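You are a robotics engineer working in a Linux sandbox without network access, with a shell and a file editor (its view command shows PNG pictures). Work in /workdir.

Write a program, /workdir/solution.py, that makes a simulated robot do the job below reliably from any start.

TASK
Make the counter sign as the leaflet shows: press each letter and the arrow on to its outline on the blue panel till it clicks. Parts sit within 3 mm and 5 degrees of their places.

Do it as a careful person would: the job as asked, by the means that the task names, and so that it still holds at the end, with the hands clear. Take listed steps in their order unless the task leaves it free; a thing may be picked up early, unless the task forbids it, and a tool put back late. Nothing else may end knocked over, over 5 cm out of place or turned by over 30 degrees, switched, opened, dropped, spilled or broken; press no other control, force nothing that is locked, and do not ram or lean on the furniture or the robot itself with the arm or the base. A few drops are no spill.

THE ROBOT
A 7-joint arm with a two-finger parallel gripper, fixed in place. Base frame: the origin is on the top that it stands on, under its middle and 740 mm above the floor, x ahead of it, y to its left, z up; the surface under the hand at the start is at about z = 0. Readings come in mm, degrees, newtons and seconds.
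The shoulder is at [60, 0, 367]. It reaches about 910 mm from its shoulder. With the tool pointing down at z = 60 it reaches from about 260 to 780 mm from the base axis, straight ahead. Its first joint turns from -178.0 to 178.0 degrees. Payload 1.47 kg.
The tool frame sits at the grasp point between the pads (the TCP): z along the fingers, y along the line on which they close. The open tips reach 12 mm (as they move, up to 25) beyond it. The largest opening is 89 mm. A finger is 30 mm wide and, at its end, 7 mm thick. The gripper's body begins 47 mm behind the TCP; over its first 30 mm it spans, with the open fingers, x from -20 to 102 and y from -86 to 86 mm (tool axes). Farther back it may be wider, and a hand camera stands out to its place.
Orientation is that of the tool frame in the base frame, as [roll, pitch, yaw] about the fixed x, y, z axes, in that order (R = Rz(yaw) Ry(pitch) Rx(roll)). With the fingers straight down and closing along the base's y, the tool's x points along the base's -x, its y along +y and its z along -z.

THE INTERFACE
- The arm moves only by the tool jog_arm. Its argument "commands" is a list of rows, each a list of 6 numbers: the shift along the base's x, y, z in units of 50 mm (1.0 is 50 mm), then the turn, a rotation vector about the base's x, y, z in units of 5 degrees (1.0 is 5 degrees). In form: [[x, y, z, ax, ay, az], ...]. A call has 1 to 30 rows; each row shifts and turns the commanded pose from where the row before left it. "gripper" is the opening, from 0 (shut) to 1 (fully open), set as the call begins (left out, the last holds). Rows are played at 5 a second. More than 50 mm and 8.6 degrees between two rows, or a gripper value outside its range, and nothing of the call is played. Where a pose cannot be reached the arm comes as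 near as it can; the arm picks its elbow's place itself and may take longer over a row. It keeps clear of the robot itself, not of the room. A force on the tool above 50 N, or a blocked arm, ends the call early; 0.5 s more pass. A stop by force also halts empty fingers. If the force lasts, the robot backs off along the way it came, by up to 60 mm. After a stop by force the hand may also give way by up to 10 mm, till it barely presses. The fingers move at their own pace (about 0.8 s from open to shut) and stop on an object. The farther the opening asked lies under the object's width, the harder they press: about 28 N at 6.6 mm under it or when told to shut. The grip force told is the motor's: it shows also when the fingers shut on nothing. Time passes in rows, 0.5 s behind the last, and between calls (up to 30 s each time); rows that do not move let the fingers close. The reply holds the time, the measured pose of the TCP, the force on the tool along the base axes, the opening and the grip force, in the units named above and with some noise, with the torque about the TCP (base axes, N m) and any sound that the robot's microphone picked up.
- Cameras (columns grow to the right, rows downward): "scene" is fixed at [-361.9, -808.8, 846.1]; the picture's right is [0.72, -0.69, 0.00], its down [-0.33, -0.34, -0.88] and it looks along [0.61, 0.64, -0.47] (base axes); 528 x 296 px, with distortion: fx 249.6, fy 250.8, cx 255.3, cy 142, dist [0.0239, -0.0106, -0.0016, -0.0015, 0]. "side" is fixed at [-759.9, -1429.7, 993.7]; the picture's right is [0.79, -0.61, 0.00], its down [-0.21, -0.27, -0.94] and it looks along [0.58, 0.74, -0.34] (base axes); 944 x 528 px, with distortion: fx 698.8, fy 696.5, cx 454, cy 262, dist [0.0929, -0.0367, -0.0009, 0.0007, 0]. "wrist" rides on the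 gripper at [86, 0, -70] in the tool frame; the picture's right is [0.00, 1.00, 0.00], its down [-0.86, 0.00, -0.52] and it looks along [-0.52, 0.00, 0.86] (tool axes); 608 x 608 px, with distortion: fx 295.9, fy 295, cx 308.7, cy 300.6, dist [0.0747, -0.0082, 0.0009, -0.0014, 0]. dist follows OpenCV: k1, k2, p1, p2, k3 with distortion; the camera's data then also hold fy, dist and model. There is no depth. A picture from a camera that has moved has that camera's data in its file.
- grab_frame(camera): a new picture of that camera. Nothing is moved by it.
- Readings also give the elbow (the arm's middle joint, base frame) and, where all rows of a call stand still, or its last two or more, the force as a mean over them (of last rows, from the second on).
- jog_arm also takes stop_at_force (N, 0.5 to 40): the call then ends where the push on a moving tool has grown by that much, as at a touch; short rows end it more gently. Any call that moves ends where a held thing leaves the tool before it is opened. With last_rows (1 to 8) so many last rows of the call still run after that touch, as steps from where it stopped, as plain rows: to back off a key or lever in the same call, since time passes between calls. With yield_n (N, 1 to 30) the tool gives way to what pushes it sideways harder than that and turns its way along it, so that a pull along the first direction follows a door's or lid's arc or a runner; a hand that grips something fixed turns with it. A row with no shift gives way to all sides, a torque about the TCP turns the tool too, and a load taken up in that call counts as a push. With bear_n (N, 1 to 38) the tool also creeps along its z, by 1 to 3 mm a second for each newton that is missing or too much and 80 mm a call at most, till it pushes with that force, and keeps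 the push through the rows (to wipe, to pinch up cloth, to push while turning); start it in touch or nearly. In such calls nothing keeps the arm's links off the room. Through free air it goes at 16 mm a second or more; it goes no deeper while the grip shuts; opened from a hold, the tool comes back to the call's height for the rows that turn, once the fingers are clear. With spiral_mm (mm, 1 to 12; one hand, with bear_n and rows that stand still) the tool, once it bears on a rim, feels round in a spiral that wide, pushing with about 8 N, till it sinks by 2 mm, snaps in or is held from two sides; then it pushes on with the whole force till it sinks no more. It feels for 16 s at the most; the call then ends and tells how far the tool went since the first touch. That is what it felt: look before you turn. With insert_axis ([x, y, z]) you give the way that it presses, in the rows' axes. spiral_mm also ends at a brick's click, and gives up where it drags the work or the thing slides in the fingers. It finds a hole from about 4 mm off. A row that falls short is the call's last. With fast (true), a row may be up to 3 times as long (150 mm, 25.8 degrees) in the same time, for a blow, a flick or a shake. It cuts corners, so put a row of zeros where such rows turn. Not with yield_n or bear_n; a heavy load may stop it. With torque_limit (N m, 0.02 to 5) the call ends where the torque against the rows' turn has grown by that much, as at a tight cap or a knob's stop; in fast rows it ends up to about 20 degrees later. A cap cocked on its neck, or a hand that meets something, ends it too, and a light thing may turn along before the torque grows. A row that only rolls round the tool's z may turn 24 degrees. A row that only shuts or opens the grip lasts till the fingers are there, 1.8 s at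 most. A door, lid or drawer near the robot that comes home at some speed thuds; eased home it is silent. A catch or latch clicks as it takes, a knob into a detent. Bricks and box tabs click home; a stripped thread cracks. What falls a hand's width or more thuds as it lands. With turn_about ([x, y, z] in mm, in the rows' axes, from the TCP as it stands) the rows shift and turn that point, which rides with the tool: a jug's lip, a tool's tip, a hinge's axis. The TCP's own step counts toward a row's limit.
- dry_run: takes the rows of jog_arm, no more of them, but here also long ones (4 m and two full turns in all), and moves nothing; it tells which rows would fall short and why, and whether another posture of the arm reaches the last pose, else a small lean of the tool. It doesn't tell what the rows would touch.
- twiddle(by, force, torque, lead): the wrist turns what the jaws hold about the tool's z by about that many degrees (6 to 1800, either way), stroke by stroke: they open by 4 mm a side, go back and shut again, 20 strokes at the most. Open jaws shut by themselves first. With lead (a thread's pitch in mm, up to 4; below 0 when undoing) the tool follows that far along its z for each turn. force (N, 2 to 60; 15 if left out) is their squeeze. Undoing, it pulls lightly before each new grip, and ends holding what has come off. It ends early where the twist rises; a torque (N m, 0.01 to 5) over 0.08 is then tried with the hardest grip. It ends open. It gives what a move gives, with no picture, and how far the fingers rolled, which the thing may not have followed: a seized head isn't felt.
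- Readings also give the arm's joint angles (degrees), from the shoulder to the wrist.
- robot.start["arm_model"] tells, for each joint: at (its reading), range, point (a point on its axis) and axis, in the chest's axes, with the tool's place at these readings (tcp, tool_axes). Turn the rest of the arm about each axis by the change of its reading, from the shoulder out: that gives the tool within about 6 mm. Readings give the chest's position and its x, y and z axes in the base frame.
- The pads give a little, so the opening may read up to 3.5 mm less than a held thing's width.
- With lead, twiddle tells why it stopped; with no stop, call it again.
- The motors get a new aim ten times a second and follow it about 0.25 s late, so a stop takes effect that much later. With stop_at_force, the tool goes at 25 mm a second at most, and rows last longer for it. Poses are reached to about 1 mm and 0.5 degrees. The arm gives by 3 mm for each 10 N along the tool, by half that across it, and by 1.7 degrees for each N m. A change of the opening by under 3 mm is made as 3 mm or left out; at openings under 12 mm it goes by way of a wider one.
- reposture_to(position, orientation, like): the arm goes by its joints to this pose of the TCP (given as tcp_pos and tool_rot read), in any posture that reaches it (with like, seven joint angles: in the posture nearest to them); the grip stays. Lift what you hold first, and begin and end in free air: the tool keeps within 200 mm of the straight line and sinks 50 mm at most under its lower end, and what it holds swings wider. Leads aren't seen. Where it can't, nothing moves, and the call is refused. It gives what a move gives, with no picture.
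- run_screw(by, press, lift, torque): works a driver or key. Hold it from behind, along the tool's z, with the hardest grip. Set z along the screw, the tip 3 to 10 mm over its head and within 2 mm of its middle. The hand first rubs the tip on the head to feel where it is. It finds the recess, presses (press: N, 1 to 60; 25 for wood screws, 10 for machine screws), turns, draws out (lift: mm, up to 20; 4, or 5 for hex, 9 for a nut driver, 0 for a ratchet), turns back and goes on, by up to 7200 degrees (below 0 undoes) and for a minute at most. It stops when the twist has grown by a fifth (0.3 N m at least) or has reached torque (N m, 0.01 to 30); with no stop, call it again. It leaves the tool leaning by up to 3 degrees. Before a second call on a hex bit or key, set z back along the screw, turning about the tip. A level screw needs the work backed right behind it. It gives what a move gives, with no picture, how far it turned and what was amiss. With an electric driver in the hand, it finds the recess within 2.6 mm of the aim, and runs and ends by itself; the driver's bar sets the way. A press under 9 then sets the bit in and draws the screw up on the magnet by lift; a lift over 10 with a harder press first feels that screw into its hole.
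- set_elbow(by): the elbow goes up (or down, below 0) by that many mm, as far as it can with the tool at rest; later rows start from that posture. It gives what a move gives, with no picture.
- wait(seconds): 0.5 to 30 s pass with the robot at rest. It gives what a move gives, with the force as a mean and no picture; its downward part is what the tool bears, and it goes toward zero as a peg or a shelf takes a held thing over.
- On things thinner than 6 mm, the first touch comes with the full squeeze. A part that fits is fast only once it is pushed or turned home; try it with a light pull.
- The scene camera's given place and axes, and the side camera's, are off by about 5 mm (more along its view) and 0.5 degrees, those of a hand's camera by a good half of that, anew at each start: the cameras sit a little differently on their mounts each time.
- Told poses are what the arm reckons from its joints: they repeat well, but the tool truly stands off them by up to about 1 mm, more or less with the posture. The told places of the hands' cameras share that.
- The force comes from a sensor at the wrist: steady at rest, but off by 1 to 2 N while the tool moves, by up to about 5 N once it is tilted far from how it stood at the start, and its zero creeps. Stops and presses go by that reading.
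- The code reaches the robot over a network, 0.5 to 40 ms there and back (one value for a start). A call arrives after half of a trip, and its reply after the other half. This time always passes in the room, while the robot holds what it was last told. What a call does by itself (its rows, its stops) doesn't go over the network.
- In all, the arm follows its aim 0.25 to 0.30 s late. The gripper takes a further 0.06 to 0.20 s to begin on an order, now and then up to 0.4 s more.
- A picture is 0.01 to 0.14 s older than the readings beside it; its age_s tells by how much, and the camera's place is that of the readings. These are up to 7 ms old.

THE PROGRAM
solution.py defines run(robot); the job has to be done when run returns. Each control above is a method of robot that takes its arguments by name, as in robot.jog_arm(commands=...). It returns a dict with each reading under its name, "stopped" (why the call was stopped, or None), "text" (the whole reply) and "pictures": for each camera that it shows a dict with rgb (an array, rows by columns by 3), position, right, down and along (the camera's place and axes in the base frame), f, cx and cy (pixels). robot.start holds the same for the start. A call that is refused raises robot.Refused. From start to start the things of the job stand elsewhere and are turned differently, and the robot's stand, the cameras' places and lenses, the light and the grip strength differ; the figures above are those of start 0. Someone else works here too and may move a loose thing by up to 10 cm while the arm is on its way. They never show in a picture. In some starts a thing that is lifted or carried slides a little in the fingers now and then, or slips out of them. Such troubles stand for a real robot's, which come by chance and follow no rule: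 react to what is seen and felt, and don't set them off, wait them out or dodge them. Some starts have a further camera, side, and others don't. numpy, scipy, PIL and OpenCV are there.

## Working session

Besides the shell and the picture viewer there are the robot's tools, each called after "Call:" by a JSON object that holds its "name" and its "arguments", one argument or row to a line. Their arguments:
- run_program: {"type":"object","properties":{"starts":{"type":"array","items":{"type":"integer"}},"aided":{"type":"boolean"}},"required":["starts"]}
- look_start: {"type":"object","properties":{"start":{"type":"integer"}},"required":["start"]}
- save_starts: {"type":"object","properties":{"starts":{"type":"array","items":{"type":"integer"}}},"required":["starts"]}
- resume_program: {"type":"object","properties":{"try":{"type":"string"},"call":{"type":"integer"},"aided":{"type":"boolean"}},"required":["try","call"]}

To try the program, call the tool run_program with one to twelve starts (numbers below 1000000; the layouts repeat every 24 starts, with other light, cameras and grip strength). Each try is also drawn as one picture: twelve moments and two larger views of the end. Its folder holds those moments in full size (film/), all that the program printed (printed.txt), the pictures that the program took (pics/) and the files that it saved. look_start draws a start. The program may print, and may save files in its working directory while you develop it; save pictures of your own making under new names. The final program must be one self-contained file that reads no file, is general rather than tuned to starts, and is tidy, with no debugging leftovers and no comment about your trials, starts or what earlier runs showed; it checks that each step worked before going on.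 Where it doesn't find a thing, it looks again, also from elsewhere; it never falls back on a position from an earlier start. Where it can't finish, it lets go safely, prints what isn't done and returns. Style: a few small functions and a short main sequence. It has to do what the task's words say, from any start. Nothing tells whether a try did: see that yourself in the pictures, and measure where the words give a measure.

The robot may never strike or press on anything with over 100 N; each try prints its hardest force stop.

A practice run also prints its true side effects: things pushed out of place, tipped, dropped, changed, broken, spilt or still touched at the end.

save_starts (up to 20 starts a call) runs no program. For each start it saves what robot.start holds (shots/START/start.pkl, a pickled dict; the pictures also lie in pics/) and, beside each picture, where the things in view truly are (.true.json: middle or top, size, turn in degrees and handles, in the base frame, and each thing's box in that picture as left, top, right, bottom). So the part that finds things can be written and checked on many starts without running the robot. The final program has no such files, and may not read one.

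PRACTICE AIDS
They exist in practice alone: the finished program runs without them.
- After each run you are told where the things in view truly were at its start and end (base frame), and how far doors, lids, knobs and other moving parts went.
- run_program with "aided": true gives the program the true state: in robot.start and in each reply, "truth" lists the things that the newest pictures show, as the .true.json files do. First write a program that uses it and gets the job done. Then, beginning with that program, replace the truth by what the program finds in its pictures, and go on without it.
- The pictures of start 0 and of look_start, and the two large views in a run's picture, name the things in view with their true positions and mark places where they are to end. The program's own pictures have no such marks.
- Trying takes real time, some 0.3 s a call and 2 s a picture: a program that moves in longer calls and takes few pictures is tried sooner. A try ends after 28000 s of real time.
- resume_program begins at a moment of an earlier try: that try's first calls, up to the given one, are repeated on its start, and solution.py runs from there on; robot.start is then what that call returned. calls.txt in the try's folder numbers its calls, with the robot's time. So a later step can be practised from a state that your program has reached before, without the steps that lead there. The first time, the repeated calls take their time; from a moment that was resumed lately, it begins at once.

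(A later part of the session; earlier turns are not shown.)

```bash
cd /workdir; cat > /tmp/sum.py <<'E'
import pickle, json, glob, os, numpy as np
from PIL import Image
for s in range(24):
    if not os.path.exists(f'shots/{s}'): continue
    d=pickle.load(open(f'shots/{s}/start.pkl','rb'))
    print('==',s,d['tcp_pos'],d['tool_rot'],d['joint angles'],{c:(p['rgb'].shape[:2],p['f']) for c,p in d['pictures'].items()})
    th={}
    for f in glob.glob(f'shots/{s}/pics/*.true.json'):
        for t in json.load(open(f))['things']:
            th[(t['name'],tuple(t['centre']))]=t
    for k in sorted(th):
        t=th[k]; print('   ',t['name'],t['centre'],t['size'],t['yaw'],t['tilt'],t['foot_top_z'], {k:v for k,v in t.items() if k not in('name','centre','size','yaw','tilt','foot_top_z','box')} or '')
E
python3 /tmp/sum.py
```

```text
== 0 [272.7, -360.1, 317.0] [-180.0, -0.1, -179.9] [-63.3, -9.0, 3.8, 128.5, 0.6, 60.6, 120.0] {'scene': ((296, 528), 249.6), 'wrist': ((608, 608), 295.9), 'side': ((528, 944), 698.8)}
    blue sign panel [286.0, -191.0, 9.0] [290.0, 190.0, 18.0] -97.0 0 [0.0, 18.0] 
    counter sign leaflet [576.0, -247.0, 133.0] [420.0, 193.0, 265.0] -93.0 0 [0.0, 265.0] 
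    letter a [388.0, 45.0, 15.0] [48.0, 52.0, 16.0] -140.0 22 [-5.0, 35.0] 
    letter e [203.0, -391.0, 17.0] [38.0, 52.0, 16.0] 67.0 0 [9.0, 25.0] 
    letter e [327.0, 128.0, 17.0] [38.0, 52.0, 16.0] -79.0 0 [9.0, 25.0] 
    letter h [237.0, 169.0, 16.0] [42.0, 52.0, 16.0] 71.0 17 [0.0, 33.0] 
    letter p [247.0, 83.0, 17.0] [42.0, 52.0, 16.0] -153.0 0 [9.0, 25.0] 
    letter r [321.0, -532.0, 17.0] [44.0, 52.0, 16.0] 118.0 0 [9.0, 25.0] 
    letter y [373.0, -446.0, 17.0] [46.0, 52.0, 16.0] -99.0 0 [9.0, 25.0] 
    right letter board [290.0, -475.0, 5.0] [180.0, 180.0, 9.0] -90.0 0 [0.0, 9.0] 
    sign arrow [288.0, -400.0, 17.0] [47.0, 46.0, 16.0] -123.0 0 [9.0, 25.0] 
== 1 [458.4, 67.0, 280.1] [179.9, 0.1, 180.0] [87.2, -32.1, -70.8, 133.2, -34.2, 63.0, -143.3] {'scene': ((296, 528), 353.5), 'wrist': ((608, 608), 295.9), 'side': ((528, 944), 698.8)}
    blue sign panel [451.0, -67.0, 9.0] [290.0, 190.0, 18.0] 137.0 0 [0.0, 18.0] 
    counter sign leaflet [314.0, -313.0, 133.0] [420.0, 193.0, 265.0] 134.0 0 [0.0, 265.0] 
    letter a [556.0, -281.0, 17.0] [48.0, 52.0, 16.0] 133.0 0 [9.0, 25.0] 
    letter e [270.0, 160.0, 17.0] [38.0, 52.0, 16.0] 78.0 0 [9.0, 25.0] 
    letter e [670.0, -344.0, 17.0] [38.0, 52.0, 16.0] -140.0 0 [9.0, 25.0] 
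    letter h [705.0, -247.0, 17.0] [42.0, 52.0, 16.0] 130.0 0 [9.0, 25.0] 
    letter p [629.0, -223.0, 17.0] [42.0, 52.0, 16.0] -140.0 0 [9.0, 25.0] 
    letter r [189.0, 70.0, 17.0] [44.0, 52.0, 16.0] 131.0 0 [9.0, 25.0] 
    letter y [239.0, 11.0, 17.0] [46.0, 52.0, 16.0] 69.0 0 [9.0, 25.0] 
    right letter board [227.0, 125.0, 5.0] [180.0, 180.0, 9.0] 140.0 0 [0.0, 9.0] 
    sign arrow [222.0, 235.0, 17.0] [47.0, 46.0, 16.0] -141.0 0 [9.0, 25.0] 
== 2 [528.9, 74.0, 244.2] [-179.9, 0.0, -179.9] [-66.2, 40.0, 85.5, 120.2, -45.3, 64.6, -138.8] {'scene': ((296, 528), 407.8), 'wrist': ((608, 608), 295.9), 'side': ((528, 944), 698.8)}
    blue sign panel [504.0, -73.0, 9.0] [290.0, 190.0, 18.0] 66.0 0 [0.0, 18.0] 
    letter a [629.0, -263.0, 17.0] [48.0, 52.0, 16.0] 28.0 0 [9.0, 25.0] 
    letter e [306.0, 70.0, 17.0] [38.0, 52.0, 16.0] -65.0 0 [9.0, 25.0] 
    letter e [670.0, -415.0, 17.0] [38.0, 52.0, 16.0] -176.0 16 [0.0, 33.0] 
    letter h [745.0, -327.0, 17.0] [42.0, 52.0, 16.0] -92.0 0 [9.0, 25.0] 
    letter p [708.0, -209.0, 17.0] [42.0, 52.0, 16.0] 92.0 0 [9.0, 25.0] 
    letter r [190.0, 92.0, 17.0] [44.0, 52.0, 16.0] 133.0 0 [9.0, 25.0] 
    letter y [242.0, 19.0, 17.0] [46.0, 52.0, 16.0] 123.0 0 [9.0, 25.0] 
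    right letter board [253.0, 95.0, 5.0] [180.0, 180.0, 9.0] 138.0 0 [0.0, 9.0] 
    sign arrow [256.0, 211.0, 17.0] [47.0, 46.0, 16.0] 32.0 0 [9.0, 25.0] 
== 3 [441.9, 138.5, 312.7] [180.0, 0.0, 179.9] [94.9, -31.5, -66.0, 129.6, -31.1, 67.7, -134.6] {'scene': ((296, 528), 318.8), 'wrist': ((608, 608), 295.9), 'side': ((528, 944), 692.5)}
    blue sign panel [583.0, -85.0, 9.0] [290.0, 190.0, 18.0] 34.0 0 [0.0, 18.0] 
    letter a [658.0, -304.0, 17.0] [48.0, 52.0, 16.0] -62.0 0 [9.0, 25.0] 
    letter e [432.0, 108.0, 17.0] [38.0, 52.0, 16.0] -38.0 0 [9.0, 25.0] 
    letter e [735.0, -385.0, 17.0] [38.0, 52.0, 16.0] 158.0 0 [9.0, 25.0] 
    letter h [806.0, -347.0, 15.0] [42.0, 52.0, 16.0] 152.0 20 [0.0, 29.0] 
    letter p [728.0, -225.0, 17.0] [42.0, 52.0, 16.0] 137.0 0 [9.0, 25.0] 
    letter r [286.0, 69.0, 17.0] [44.0, 52.0, 16.0] 92.0 0 [9.0, 25.0] 
    letter y [335.0, -14.0, 17.0] [46.0, 52.0, 16.0] 74.0 0 [9.0, 25.0] 
    right letter board [338.0, 78.0, 5.0] [180.0, 180.0, 9.0] 133.0 0 [0.0, 9.0] 
    sign arrow [360.0, 168.0, 17.0] [47.0, 46.0, 16.0] 114.0 0 [9.0, 25.0] 
== 4 [456.6, 75.7, 272.8] [-180.0, 0.0, 179.9] [88.1, -30.2, -71.4, 133.9, -33.0, 61.1, -143.1] {'scene': ((296, 528), 255.3), 'wrist': ((608, 608), 295.9), 'side': ((528, 944), 698.8)}
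    blue sign panel [482.0, -151.0, 9.0] [290.0, 190.0, 18.0] 47.0 0 [0.0, 18.0] 
    letter a [599.0, -364.0, 17.0] [48.0, 52.0, 16.0] 128.0 0 [9.0, 25.0] 
    letter e [372.0, 18.0, 17.0] [38.0, 52.0, 16.0] -101.0 0 [9.0, 25.0] 
    letter e [653.0, -460.0, 17.0] [38.0, 52.0, 16.0] 154.0 0 [9.0, 25.0] 
    letter h [733.0, -359.0, 17.0] [42.0, 52.0, 16.0] -117.0 0 [9.0, 25.0] 
    letter p [661.0, -302.0, 17.0] [42.0, 52.0, 16.0] 143.0 0 [9.0, 25.0] 
    letter r [211.0, -24.0, 17.0] [44.0, 52.0, 16.0] -79.0 0 [9.0, 25.0] 
    letter y [293.0, -78.0, 17.0] [46.0, 52.0, 16.0] 63.0 0 [9.0, 25.0] 
    right letter board [274.0, 1.0, 5.0] [180.0, 180.0, 9.0] 144.0 0 [0.0, 9.0] 
    sign arrow [234.0, 115.0, 15.0] [47.0, 46.0, 16.0] -127.0 17 [0.0, 29.0] 
== 5 [318.9, -418.8, 261.6] [180.0, 0.1, 180.0] [-53.7, 8.4, -4.8, 118.0, 0.9, 53.5, 121.1] {'scene': ((296, 528), 319.7), 'wrist': ((608, 608), 295.9), 'side': ((528, 944), 698.8)}
    blue sign panel [364.0, -321.0, 9.0] [290.0, 190.0, 18.0] 179.0 0 [0.0, 18.0] 
    counter sign leaflet [47.0, -374.0, 133.0] [420.0, 193.0, 265.0] 90.0 0 [0.0, 265.0] 
    left letter board [310.0, -575.0, 5.0] [180.0, 180.0, 9.0] 90.0 0 [0.0, 9.0] 
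    letter a [226.0, -536.0, 17.0] [48.0, 52.0, 16.0] 39.0 0 [9.0, 25.0] 
    letter e [232.0, -639.0, 17.0] [38.0, 52.0, 16.0] -98.0 0 [9.0, 25.0] 
    letter e [410.0, -42.0, 14.0] [38.0, 52.0, 16.0] -95.0 15 [0.0, 29.0] 
    letter h [396.0, -611.0, 17.0] [42.0, 52.0, 16.0] -100.0 0 [9.0, 25.0] 
    letter p [335.0, -508.0, 17.0] [42.0, 52.0, 16.0] 65.0 0 [9.0, 25.0] 
    letter r [318.0, 17.0, 17.0] [44.0, 52.0, 16.0] -34.0 0 [9.0, 25.0] 
    letter y [333.0, -104.0, 17.0] [46.0, 52.0, 16.0] -66.0 0 [9.0, 25.0] 
    sign arrow [396.0, 30.0, 17.0] [47.0, 46.0, 16.0] -138.0 0 [9.0, 25.0] 
== 6 [474.3, -230.8, 285.0] [-180.0, 0.0, 180.0] [-44.2, 3.6, 15.4, 120.1, -1.2, 56.5, 151.9] {'scene': ((296, 528), 221.0), 'wrist': ((608, 608), 295.9), 'side': ((528, 944), 536.7)}
    blue sign panel [372.0, 46.0, 9.0] [290.0, 190.0, 18.0] -33.0 0 [0.0, 18.0] 
    counter sign leaflet [577.0, -193.0, 133.0] [420.0, 193.0, 265.0] -140.0 0 [0.0, 265.0] 
    letter a [634.0, 101.0, 17.0] [48.0, 52.0, 16.0] 159.0 0 [9.0, 25.0] 
    letter e [312.0, -174.0, 17.0] [38.0, 52.0, 16.0] -148.0 0 [9.0, 25.0] 
    letter e [640.0, 302.0, 17.0] [38.0, 52.0, 16.0] 152.0 18 [0.0, 34.0] 
    letter h [546.0, 269.0, 16.0] [42.0, 52.0, 16.0] 155.0 17 [0.0, 32.0] 
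    letter p [563.0, 148.0, 17.0] [42.0, 52.0, 16.0] 126.0 0 [9.0, 25.0] 
    letter r [144.0, -255.0, 14.0] [44.0, 52.0, 16.0] -146.0 18 [-1.0, 29.0] 
    letter y [267.0, -235.0, 17.0] [46.0, 52.0, 16.0] 147.0 0 [9.0, 25.0] 
    right letter board [234.0, -207.0, 5.0] [180.0, 180.0, 9.0] -142.0 0 [0.0, 9.0] 
    sign arrow [102.0, -205.0, 14.0] [47.0, 46.0, 16.0] -45.0 16 [-2.0, 29.0] 
== 7 [518.2, -129.5, 259.7] [-180.0, 0.0, -179.9] [60.2, 47.3, -90.8, 118.0, 50.7, 71.9, 128.3] {'scene': ((296, 528), 407.8), 'wrist': ((608, 608), 295.9), 'side': ((528, 944), 698.8)}
    blue sign panel [367.0, -406.0, 9.0] [290.0, 190.0, 18.0] -174.0 0 [0.0, 18.0] 
    letter a [259.0, -621.0, 17.0] [48.0, 52.0, 16.0] 86.0 0 [9.0, 25.0] 
    letter e [246.0, -712.0, 17.0] [38.0, 52.0, 16.0] 110.0 0 [9.0, 25.0] 
    letter e [369.0, -157.0, 17.0] [38.0, 52.0, 16.0] 50.0 0 [9.0, 25.0] 
    letter h [340.0, -713.0, 17.0] [42.0, 52.0, 16.0] -138.0 0 [9.0, 25.0] 
    letter p [379.0, -592.0, 17.0] [42.0, 52.0, 16.0] -175.0 0 [9.0, 25.0] 
    letter r [274.0, -61.0, 17.0] [44.0, 52.0, 16.0] 14.0 0 [9.0, 25.0] 
    letter y [292.0, -199.0, 17.0] [46.0, 52.0, 16.0] -78.0 0 [9.0, 25.0] 
    right letter board [301.0, -134.0, 5.0] [180.0, 180.0, 9.0] 94.0 0 [0.0, 9.0] 
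    sign arrow [357.0, -80.0, 17.0] [47.0, 46.0, 16.0] -159.0 0 [9.0, 25.0] 
== 8 [461.9, -18.1, 291.5] [-180.0, -0.1, 179.9] [73.7, -32.3, -68.5, 132.3, -33.3, 65.0, -155.8] {'scene': ((296, 528), 360.3), 'wrist': ((608, 608), 295.9), 'side': ((528, 944), 377.0)}
    blue sign panel [520.0, -48.0, 9.0] [290.0, 190.0, 18.0] 150.0 0 [0.0, 18.0] 
    counter sign leaflet [307.0, -244.0, 133.0] [420.0, 193.0, 265.0] 134.0 0 [0.0, 265.0] 
    left letter board [702.0, -267.0, 5.0] [180.0, 180.0, 9.0] 141.0 0 [0.0, 9.0] 
    letter a [640.0, -273.0, 17.0] [48.0, 52.0, 16.0] 134.0 0 [9.0, 25.0] 
    letter e [370.0, 131.0, 17.0] [38.0, 52.0, 16.0] 127.0 0 [9.0, 25.0] 
    letter e [715.0, -299.0, 17.0] [38.0, 52.0, 16.0] 80.0 0 [9.0, 25.0] 
    letter h [808.0, -284.0, 16.0] [42.0, 52.0, 16.0] -151.0 16 [0.0, 33.0] 
    letter p [725.0, -176.0, 17.0] [42.0, 52.0, 16.0] 166.0 0 [9.0, 25.0] 
    letter r [245.0, 132.0, 17.0] [44.0, 52.0, 16.0] 130.0 0 [9.0, 25.0] 
    letter y [285.0, 27.0, 18.0] [46.0, 52.0, 16.0] -170.0 17 [0.0, 35.0] 
    right letter board [308.0, 131.0, 5.0] [180.0, 180.0, 9.0] 135.0 0 [0.0, 9.0] 
    sign arrow [359.0, 205.0, 17.0] [47.0, 46.0, 16.0] 37.0 0 [9.0, 25.0] 
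== 9 [393.4, -506.2, 255.4] [180.0, 0.1, -180.0] [-52.7, 30.0, -5.0, 88.2, 2.9, 61.9, 121.6] {'scene': ((296, 528), 301.3), 'wrist': ((608, 608), 295.9), 'side': ((528, 944), 367.2)}
    blue sign panel [559.0, -71.0, 9.0] [290.0, 190.0, 18.0] 143.0 0 [0.0, 18.0] 
    counter sign leaflet [307.0, -239.0, 133.0] [420.0, 193.0, 265.0] 126.0 0 [0.0, 265.0] 
    letter a [670.0, -294.0, 17.0] [48.0, 52.0, 16.0] 128.0 0 [9.0, 25.0] 
    letter e [428.0, 87.0, 17.0] [38.0, 52.0, 16.0] 60.0 0 [9.0, 25.0] 
    letter e [716.0, -390.0, 17.0] [38.0, 52.0, 16.0] 85.0 0 [9.0, 25.0] 
    letter h [813.0, -252.0, 17.0] [42.0, 52.0, 16.0] -175.0 0 [9.0, 25.0] 
    letter p [720.0, -197.0, 17.0] [42.0, 52.0, 16.0] 34.0 0 [9.0, 25.0] 
    letter r [293.0, 121.0, 17.0] [44.0, 52.0, 16.0] 49.0 0 [9.0, 25.0] 
    letter y [343.0, 33.0, 17.0] [46.0, 52.0, 16.0] 141.0 0 [9.0, 25.0] 
    sign arrow [322.0, 192.0, 17.0] [47.0, 46.0, 16.0] 68.0 0 [9.0, 25.0] 
== 10 [341.4, 358.8, 305.1] [-180.0, 0.0, 180.0] [46.7, -1.2, 5.2, 122.0, 0.1, 59.2, -128.2] {'scene': ((296, 528), 266.2), 'wrist': ((608, 608), 295.9), 'side': ((528, 944), 346.3)}
    blue sign panel [271.0, 209.0, 9.0] [290.0, 190.0, 18.0] -93.0 0 [0.0, 18.0] 
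    counter sign leaflet [558.0, 121.0, 133.0] [420.0, 193.0, 265.0] -85.0 0 [0.0, 265.0] 
    left letter board [290.0, 475.0, 5.0] [180.0, 180.0, 9.0] -90.0 0 [0.0, 9.0] 
    letter a [238.0, 580.0, 13.0] [48.0, 52.0, 16.0] 49.0 23 [-6.0, 32.0] 
    letter e [246.0, -31.0, 17.0] [38.0, 52.0, 16.0] -98.0 0 [9.0, 25.0] 
    letter e [370.0, 539.0, 17.0] [38.0, 52.0, 16.0] -128.0 0 [9.0, 25.0] 
    letter h [197.0, 498.0, 17.0] [42.0, 52.0, 16.0] -169.0 21 [0.0, 33.0] 
    letter p [246.0, 431.0, 17.0] [42.0, 52.0, 16.0] -82.0 0 [9.0, 25.0] 
    letter r [238.0, -106.0, 17.0] [44.0, 52.0, 16.0] -79.0 0 [9.0, 25.0] 
    letter y [328.0, -4.0, 17.0] [46.0, 52.0, 16.0] -110.0 0 [9.0, 25.0] 
    sign arrow [249.0, -173.0, 15.0] [47.0, 46.0, 16.0] -97.0 18 [-1.0, 31.0] 
== 11 [318.2, -190.9, 329.1] [180.0, 0.0, -180.0] [-53.2, -30.6, 14.7, 144.0, 8.1, 65.9, 136.2] {'scene': ((296, 528), 407.8), 'wrist': ((608, 608), 295.9), 'side': ((528, 944), 479.8)}
    blue sign panel [506.0, -62.0, 9.0] [290.0, 190.0, 18.0] 132.0 0 [0.0, 18.0] 
    counter sign leaflet [276.0, -213.0, 133.0] [420.0, 193.0, 265.0] 138.0 0 [0.0, 265.0] 
    letter a [604.0, -259.0, 17.0] [48.0, 52.0, 16.0] -80.0 0 [9.0, 25.0] 
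    letter e [387.0, 144.0, 17.0] [38.0, 52.0, 16.0] 64.0 0 [9.0, 25.0] 
    letter e [681.0, -335.0, 17.0] [38.0, 52.0, 16.0] 114.0 0 [9.0, 25.0] 
    letter h [726.0, -152.0, 16.0] [42.0, 52.0, 16.0] 4.0 14 [0.0, 31.0] 
    letter p [658.0, -203.0, 17.0] [42.0, 52.0, 16.0] -127.0 0 [9.0, 25.0] 
    letter r [223.0, 92.0, 17.0] [44.0, 52.0, 16.0] 135.0 0 [9.0, 25.0] 
    letter y [293.0, 53.0, 17.0] [46.0, 52.0, 16.0] -161.0 0 [9.0, 25.0] 
    sign arrow [319.0, 220.0, 17.0] [47.0, 46.0, 16.0] -120.0 0 [9.0, 25.0] 
== 12 [285.4, -319.5, 287.5] [180.0, -0.2, -179.7] [-59.5, -12.3, 4.5, 136.7, 1.0, 55.6, 124.1] {'scene': ((296, 528), 221.6), 'wrist': ((608, 608), 295.9), 'side': ((528, 944), 650.1)}
    blue sign panel [483.0, -97.0, 9.0] [290.0, 190.0, 18.0] -40.0 0 [0.0, 18.0] 
    counter sign leaflet [262.0, -238.0, 133.0] [420.0, 193.0, 265.0] 133.0 0 [0.0, 265.0] 
    letter a [580.0, -319.0, 17.0] [48.0, 52.0, 16.0] -2.0 0 [9.0, 25.0] 
    letter e [334.0, 95.0, 17.0] [38.0, 52.0, 16.0] 127.0 0 [9.0, 25.0] 
    letter e [644.0, -395.0, 17.0] [38.0, 52.0, 16.0] -161.0 0 [9.0, 25.0] 
    letter h [764.0, -312.0, 17.0] [42.0, 52.0, 16.0] -21.0 0 [9.0, 25.0] 
    letter p [688.0, -270.0, 17.0] [42.0, 52.0, 16.0] 62.0 0 [9.0, 25.0] 
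    letter r [209.0, 96.0, 17.0] [44.0, 52.0, 16.0] 130.0 0 [9.0, 25.0] 
    letter y [234.0, -16.0, 14.0] [46.0, 52.0, 16.0] -60.0 13 [-1.0, 28.0] 
    sign arrow [278.0, 176.0, 17.0] [47.0, 46.0, 16.0] -101.0 0 [9.0, 25.0] 
== 13 [373.0, -290.7, 276.1] [-180.0, 0.0, -180.0] [-47.1, -4.5, 4.2, 130.8, 0.4, 53.7, 136.8] {'scene': ((296, 528), 246.7), 'wrist': ((608, 608), 295.9), 'side': ((528, 944), 554.8)}
    blue sign panel [459.0, 36.0, 9.0] [290.0, 190.0, 18.0] 125.0 0 [0.0, 18.0] 
    counter sign leaflet [316.0, -229.0, 133.0] [420.0, 193.0, 265.0] 127.0 0 [0.0, 265.0] 
    left letter board [626.0, -186.0, 5.0] [180.0, 180.0, 9.0] 137.0 0 [0.0, 9.0] 
    letter a [591.0, -216.0, 17.0] [48.0, 52.0, 16.0] -132.0 0 [9.0, 25.0] 
    letter e [298.0, 188.0, 17.0] [38.0, 52.0, 16.0] -126.0 0 [9.0, 25.0] 
    letter e [614.0, -313.0, 15.0] [38.0, 52.0, 16.0] -165.0 13 [0.0, 29.0] 
    letter h [691.0, -157.0, 17.0] [42.0, 52.0, 16.0] 83.0 0 [9.0, 25.0] 
    letter p [646.0, -79.0, 17.0] [42.0, 52.0, 16.0] -108.0 18 [0.0, 33.0] 
    letter r [191.0, 187.0, 17.0] [44.0, 52.0, 16.0] -143.0 0 [9.0, 25.0] 
    letter y [248.0, 137.0, 17.0] [46.0, 52.0, 16.0] -165.0 0 [9.0, 25.0] 
    sign arrow [198.0, 298.0, 15.0] [47.0, 46.0, 16.0] -105.0 24 [-5.0, 36.0] 
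== 14 [438.2, -150.1, 348.2] [179.9, 0.0, 180.0] [-52.2, -14.5, 28.1, 126.7, 7.4, 66.4, 152.1] {'scene': ((296, 528), 256.9), 'wrist': ((608, 608), 295.9), 'side': ((528, 944), 665.9)}
    blue sign panel [522.0, -112.0, 9.0] [290.0, 190.0, 18.0] -53.0 0 [0.0, 18.0] 
    counter sign leaflet [380.0, -340.0, 133.0] [420.0, 193.0, 265.0] 132.0 0 [0.0, 265.0] 
    letter a [671.0, -281.0, 17.0] [48.0, 52.0, 16.0] 120.0 0 [9.0, 25.0] 
    letter e [398.0, 104.0, 17.0] [38.0, 52.0, 16.0] 124.0 0 [9.0, 25.0] 
    letter e [725.0, -404.0, 17.0] [38.0, 52.0, 16.0] 61.0 0 [9.0, 25.0] 
    letter h [808.0, -335.0, 17.0] [42.0, 52.0, 16.0] 64.0 0 [9.0, 25.0] 
    letter p [754.0, -202.0, 17.0] [42.0, 52.0, 16.0] 68.0 0 [9.0, 25.0] 
    letter r [273.0, 112.0, 17.0] [44.0, 52.0, 16.0] 127.0 0 [9.0, 25.0] 
    letter y [285.0, 28.0, 17.0] [46.0, 52.0, 16.0] -123.0 0 [9.0, 25.0] 
    right letter board [336.0, 108.0, 5.0] [180.0, 180.0, 9.0] 132.0 0 [0.0, 9.0] 
    sign arrow [349.0, 153.0, 17.0] [47.0, 46.0, 16.0] 140.0 0 [9.0, 25.0] 
== 15 [441.4, 464.2, 246.3] [-180.0, 0.0, 180.0] [46.0, 29.5, 5.7, 90.5, -3.2, 60.2, -127.4] {'scene': ((296, 528), 333.9), 'wrist': ((608, 608), 295.9), 'side': ((528, 944), 698.8)}
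    blue sign panel [540.0, 53.0, 9.0] [290.0, 190.0, 18.0] -69.0 0 [0.0, 18.0] 
    counter sign leaflet [336.0, 303.0, 133.0] [420.0, 193.0, 265.0] 45.0 0 [0.0, 265.0] 
    letter a [226.0, -167.0, 17.0] [48.0, 52.0, 16.0] 134.0 0 [9.0, 25.0] 
    letter e [288.0, -234.0, 14.0] [38.0, 52.0, 16.0] -139.0 16 [0.0, 28.0] 
    letter e [700.0, 202.0, 17.0] [38.0, 52.0, 16.0] 38.0 0 [9.0, 25.0] 
    letter h [339.0, -172.0, 17.0] [42.0, 52.0, 16.0] -77.0 0 [9.0, 25.0] 
    letter p [390.0, -117.0, 17.0] [42.0, 52.0, 16.0] 140.0 0 [9.0, 25.0] 
    letter r [720.0, 330.0, 17.0] [44.0, 52.0, 16.0] -25.0 0 [9.0, 25.0] 
    letter y [637.0, 264.0, 17.0] [46.0, 52.0, 16.0] 52.0 0 [9.0, 25.0] 
    right letter board [700.0, 264.0, 5.0] [180.0, 180.0, 9.0] 46.0 0 [0.0, 9.0] 
    sign arrow [762.0, 265.0, 17.0] [47.0, 46.0, 16.0] 50.0 0 [9.0, 25.0] 
== 16 [531.3, 56.5, 248.9] [180.0, 0.0, -180.0] [-68.8, 40.6, 86.6, 119.9, -45.6, 65.7, -140.5] {'scene': ((296, 528), 349.1), 'wrist': ((608, 608), 295.9), 'side': ((528, 944), 340.5)}
    blue sign panel [506.0, -139.0, 9.0] [290.0, 190.0, 18.0] -42.0 0 [0.0, 18.0] 
    letter a [617.0, -407.0, 17.0] [48.0, 52.0, 16.0] -80.0 0 [9.0, 25.0] 
    letter e [344.0, 12.0, 17.0] [38.0, 52.0, 16.0] 126.0 0 [9.0, 25.0] 
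    letter e [693.0, -471.0, 17.0] [38.0, 52.0, 16.0] 77.0 0 [9.0, 25.0] 
    letter h [766.0, -363.0, 17.0] [42.0, 52.0, 16.0] -5.0 0 [9.0, 25.0] 
    letter p [694.0, -324.0, 17.0] [42.0, 52.0, 16.0] -44.0 0 [9.0, 25.0] 
    letter r [219.0, 15.0, 17.0] [44.0, 52.0, 16.0] 129.0 0 [9.0, 25.0] 
    letter y [264.0, -115.0, 14.0] [46.0, 52.0, 16.0] -58.0 15 [-1.0, 30.0] 
    right letter board [282.0, 13.0, 5.0] [180.0, 180.0, 9.0] 134.0 0 [0.0, 9.0] 
    sign arrow [279.0, 88.0, 17.0] [47.0, 46.0, 16.0] -112.0 0 [9.0, 25.0] 
== 17 [293.5, 412.1, 345.6] [180.0, 0.0, -180.0] [54.7, 0.2, 5.8, 113.7, 0.0, 66.2, -119.5] {'scene': ((296, 528), 232.4), 'wrist': ((608, 608), 295.9), 'side': ((528, 944), 698.8)}
    blue sign panel [391.0, 311.0, 9.0] [290.0, 190.0, 18.0] -179.0 0 [0.0, 18.0] 
    letter a [597.0, 258.0, 17.0] [48.0, 52.0, 16.0] 29.0 0 [9.0, 25.0] 
    letter e [171.0, 409.0, 15.0] [38.0, 52.0, 16.0] 168.0 14 [0.0, 30.0] 
    letter e [679.0, 268.0, 17.0] [38.0, 52.0, 16.0] -80.0 0 [9.0, 25.0] 
    letter h [733.0, 398.0, 16.0] [42.0, 52.0, 16.0] -64.0 15 [0.0, 31.0] 
    letter p [625.0, 389.0, 17.0] [42.0, 52.0, 16.0] -110.0 0 [9.0, 25.0] 
    letter r [92.0, 290.0, 17.0] [44.0, 52.0, 16.0] -137.0 0 [9.0, 25.0] 
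    letter y [169.0, 266.0, 17.0] [46.0, 52.0, 16.0] -174.0 0 [9.0, 25.0] 
    right letter board [125.0, 310.0, 5.0] [180.0, 180.0, 9.0] 180.0 0 [0.0, 9.0] 
    sign arrow [36.0, 379.0, 17.0] [47.0, 46.0, 16.0] 138.0 0 [9.0, 25.0] 
== 18 [456.3, -130.7, 325.6] [179.9, -0.1, -180.0] [-57.9, -12.2, 37.3, 127.4, 8.4, 62.7, 154.9] {'scene': ((296, 528), 243.2), 'wrist': ((608, 608), 295.9), 'side': ((528, 944), 470.6)}
    blue sign panel [513.0, 1.0, 9.0] [290.0, 190.0, 18.0] -153.0 0 [0.0, 18.0] 
    counter sign leaflet [305.0, -259.0, 133.0] [420.0, 193.0, 265.0] 138.0 0 [0.0, 265.0] 
    left letter board [650.0, -226.0, 5.0] [180.0, 180.0, 9.0] 138.0 0 [0.0, 9.0] 
    letter a [574.0, -205.0, 17.0] [48.0, 52.0, 16.0] -35.0 0 [9.0, 25.0] 
    letter e [379.0, 179.0, 17.0] [38.0, 52.0, 16.0] 153.0 0 [9.0, 25.0] 
    letter e [636.0, -306.0, 17.0] [38.0, 52.0, 16.0] 110.0 0 [9.0, 25.0] 
    letter h [677.0, -208.0, 17.0] [42.0, 52.0, 16.0] 57.0 0 [9.0, 25.0] 
    letter p [637.0, -137.0, 17.0] [42.0, 52.0, 16.0] 124.0 0 [9.0, 25.0] 
    letter r [218.0, 212.0, 17.0] [44.0, 52.0, 16.0] 44.0 0 [9.0, 25.0] 
    letter y [287.0, 71.0, 17.0] [46.0, 52.0, 16.0] 78.0 0 [9.0, 25.0] 
    sign arrow [291.0, 229.0, 17.0] [47.0, 46.0, 16.0] 43.0 0 [9.0, 25.0] 
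== 19 [310.6, -197.7, 278.5] [180.0, 0.0, 179.9] [-53.1, -27.5, 14.2, 150.5, 7.8, 56.4, 135.2] {'scene': ((296, 528), 297.5), 'wrist': ((608, 608), 295.9), 'side': ((528, 944), 698.8)}
    blue sign panel [502.0, -64.0, 9.0] [290.0, 190.0, 18.0] 135.0 0 [0.0, 18.0] 
    counter sign leaflet [321.0, -226.0, 133.0] [420.0, 193.0, 265.0] 139.0 0 [0.0, 265.0] 
    letter a [615.0, -292.0, 17.0] [48.0, 52.0, 16.0] 45.0 0 [9.0, 25.0] 
    letter e [407.0, 96.0, 16.0] [38.0, 52.0, 16.0] 127.0 22 [0.0, 32.0] 
    letter e [680.0, -344.0, 17.0] [38.0, 52.0, 16.0] -152.0 0 [9.0, 25.0] 
    letter h [771.0, -204.0, 17.0] [42.0, 52.0, 16.0] 141.0 0 [9.0, 25.0] 
    letter p [808.0, -274.0, 17.0] [42.0, 52.0, 16.0] 36.0 0 [9.0, 25.0] 
    letter r [268.0, 121.0, 17.0] [44.0, 52.0, 16.0] -59.0 0 [9.0, 25.0] 
    letter y [330.0, 59.0, 17.0] [46.0, 52.0, 16.0] -15.0 0 [9.0, 25.0] 
    right letter board [308.0, 131.0, 5.0] [180.0, 180.0, 9.0] 135.0 0 [0.0, 9.0] 
    sign arrow [289.0, 218.0, 17.0] [47.0, 46.0, 16.0] 176.0 0 [9.0, 25.0] 
== 20 [461.9, 12.6, 266.1] [-179.9, 0.0, 179.8] [83.6, -37.1, -74.3, 134.0, -40.2, 64.2, -146.6] {'scene': ((296, 528), 407.8), 'wrist': ((608, 608), 295.9), 'side': ((528, 944), 365.8)}
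    blue sign panel [537.0, -99.0, 9.0] [290.0, 190.0, 18.0] 135.0 0 [0.0, 18.0] 
    counter sign leaflet [357.0, -275.0, 133.0] [420.0, 193.0, 265.0] 134.0 0 [0.0, 265.0] 
    letter a [631.0, -317.0, 17.0] [48.0, 52.0, 16.0] 179.0 0 [9.0, 25.0] 
    letter e [396.0, 73.0, 17.0] [38.0, 52.0, 16.0] 48.0 0 [9.0, 25.0] 
    letter e [708.0, -405.0, 15.0] [38.0, 52.0, 16.0] -135.0 24 [0.0, 30.0] 
    letter h [768.0, -306.0, 17.0] [42.0, 52.0, 16.0] 4.0 0 [9.0, 25.0] 
    letter p [672.0, -235.0, 17.0] [42.0, 52.0, 16.0] -66.0 0 [9.0, 25.0] 
    letter r [248.0, 121.0, 17.0] [44.0, 52.0, 16.0] 120.0 0 [9.0, 25.0] 
    letter y [280.0, 25.0, 17.0] [46.0, 52.0, 16.0] 94.0 0 [9.0, 25.0] 
    right letter board [310.0, 109.0, 5.0] [180.0, 180.0, 9.0] 125.0 0 [0.0, 9.0] 
    sign arrow [327.0, 135.0, 17.0] [47.0, 46.0, 16.0] -31.0 0 [9.0, 25.0] 
== 21 [428.4, -174.1, 322.2] [180.0, -0.1, 179.9] [-53.6, -12.8, 26.7, 129.8, 6.4, 61.8, 149.5] {'scene': ((296, 528), 387.5), 'wrist': ((608, 608), 295.9), 'side': ((528, 944), 443.4)}
    blue sign panel [458.0, -80.0, 9.0] [290.0, 190.0, 18.0] 133.0 0 [0.0, 18.0] 
    counter sign leaflet [282.0, -279.0, 133.0] [420.0, 193.0, 265.0] 137.0 0 [0.0, 265.0] 
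    left letter board [656.0, -299.0, 5.0] [180.0, 180.0, 9.0] 131.0 0 [0.0, 9.0] 
    letter a [572.0, -317.0, 17.0] [48.0, 52.0, 16.0] -14.0 0 [9.0, 25.0] 
    letter e [260.0, 72.0, 17.0] [38.0, 52.0, 16.0] -75.0 0 [9.0, 25.0] 
    letter e [706.0, -383.0, 15.0] [38.0, 52.0, 16.0] 128.0 23 [0.0, 31.0] 
    letter h [744.0, -317.0, 17.0] [42.0, 52.0, 16.0] -66.0 0 [9.0, 25.0] 
    letter p [666.0, -198.0, 17.0] [42.0, 52.0, 16.0] 122.0 0 [9.0, 25.0] 
    letter r [190.0, 97.0, 17.0] [44.0, 52.0, 16.0] 126.0 0 [9.0, 25.0] 
    letter y [226.0, 0.0, 17.0] [46.0, 52.0, 16.0] -108.0 0 [9.0, 25.0] 
    sign arrow [217.0, 179.0, 17.0] [47.0, 46.0, 16.0] -42.0 0 [9.0, 25.0] 
== 22 [458.5, 42.3, 344.2] [-180.0, 0.0, 179.9] [85.3, -40.8, -64.0, 126.1, -37.0, 77.6, -142.6] {'scene': ((296, 528), 246.4), 'wrist': ((608, 608), 295.9), 'side': ((528, 944), 415.0)}
    blue sign panel [249.0, 322.0, 9.0] [290.0, 190.0, 18.0] 7.0 0 [0.0, 18.0] 
    counter sign leaflet [536.0, 355.0, 133.0] [420.0, 193.0, 265.0] -93.0 0 [0.0, 265.0] 
    letter a [287.0, 526.0, 17.0] [48.0, 52.0, 16.0] 157.0 0 [9.0, 25.0] 
    letter e [221.0, 93.0, 17.0] [38.0, 52.0, 16.0] -54.0 0 [9.0, 25.0] 
    letter e [373.0, 629.0, 17.0] [38.0, 52.0, 16.0] -11.0 0 [9.0, 25.0] 
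    letter h [307.0, 640.0, 17.0] [42.0, 52.0, 16.0] -41.0 0 [9.0, 25.0] 
    letter p [211.0, 500.0, 17.0] [42.0, 52.0, 16.0] -21.0 0 [9.0, 25.0] 
    letter r [329.0, -1.0, 17.0] [44.0, 52.0, 16.0] 87.0 0 [9.0, 25.0] 
    letter y [344.0, 71.0, 17.0] [46.0, 52.0, 16.0] -79.0 0 [9.0, 25.0] 
    right letter board [304.0, 23.0, 5.0] [180.0, 180.0, 9.0] -85.0 0 [0.0, 9.0] 
    sign arrow [333.0, -68.0, 16.0] [47.0, 46.0, 16.0] -89.0 22 [-1.0, 33.0] 
== 23 [192.5, -313.5, 318.4] [-179.9, 0.0, -180.0] [-71.6, -24.9, 4.1, 142.4, 1.9, 62.4, 111.1] {'scene': ((296, 528), 202.7), 'wrist': ((608, 608), 295.9), 'side': ((528, 944), 577.2)}
    blue sign panel [310.0, -400.0, 9.0] [290.0, 190.0, 18.0] 90.0 0 [0.0, 18.0] 
    counter sign leaflet [77.0, -479.0, 133.0] [420.0, 193.0, 265.0] 95.0 0 [0.0, 265.0] 
    letter a [244.0, -643.0, 17.0] [48.0, 52.0, 16.0] 93.0 0 [9.0, 25.0] 
    letter e [265.0, -738.0, 17.0] [38.0, 52.0, 16.0] -138.0 0 [9.0, 25.0] 
    letter e [336.0, -217.0, 17.0] [38.0, 52.0, 16.0] -73.0 0 [9.0, 25.0] 
    letter h [382.0, -763.0, 17.0] [42.0, 52.0, 16.0] 20.0 16 [0.0, 33.0] 
    letter p [399.0, -593.0, 15.0] [42.0, 52.0, 16.0] -62.0 17 [-2.0, 32.0] 
    letter r [362.0, -145.0, 17.0] [44.0, 52.0, 16.0] 24.0 0 [9.0, 25.0] 
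    letter y [208.0, -166.0, 13.0] [46.0, 52.0, 16.0] -6.0 23 [-6.0, 32.0] 
    right letter board [310.0, -125.0, 5.0] [180.0, 180.0, 9.0] 90.0 0 [0.0, 9.0] 
    sign arrow [352.0, -50.0, 17.0] [47.0, 46.0, 16.0] 106.0 0 [9.0, 25.0] 
```

```bash
cd /workdir; mkdir -p /tmp/v; cat > /tmp/mont.py <<'E'
import pickle, numpy as np, cv2
for cam,(w,h),cols,per in (('side',(944,528),2,6),('wrist',(608,608),3,6),('scene',(528,296),3,12)):
    ims=[]
    for s in range(24):
        d=pickle.load(open(f'shots/{s}/start.pkl','rb'))
        im=d['pictures'][cam]['rgb'][...,::-1].copy()
        cv2.putText(im,str(s),(5,25),0,0.9,(0,0,255),2)
        ims.append(im)
    for k in range(0,24,per):
        rows=[np.hstack(ims[k+i:k+i+cols]) for i in range(0,per,cols)]
        cv2.imwrite(f'/tmp/v/{cam}_{k}.png',np.vstack(rows))
E
python3 /tmp/mont.py; ls /tmp/v
```

```text
scene_0.png
scene_12.png
side_0.png
side_12.png
side_18.png
side_6.png
wrist_0.png
wrist_12.png
wrist_18.png
wrist_6.png
```

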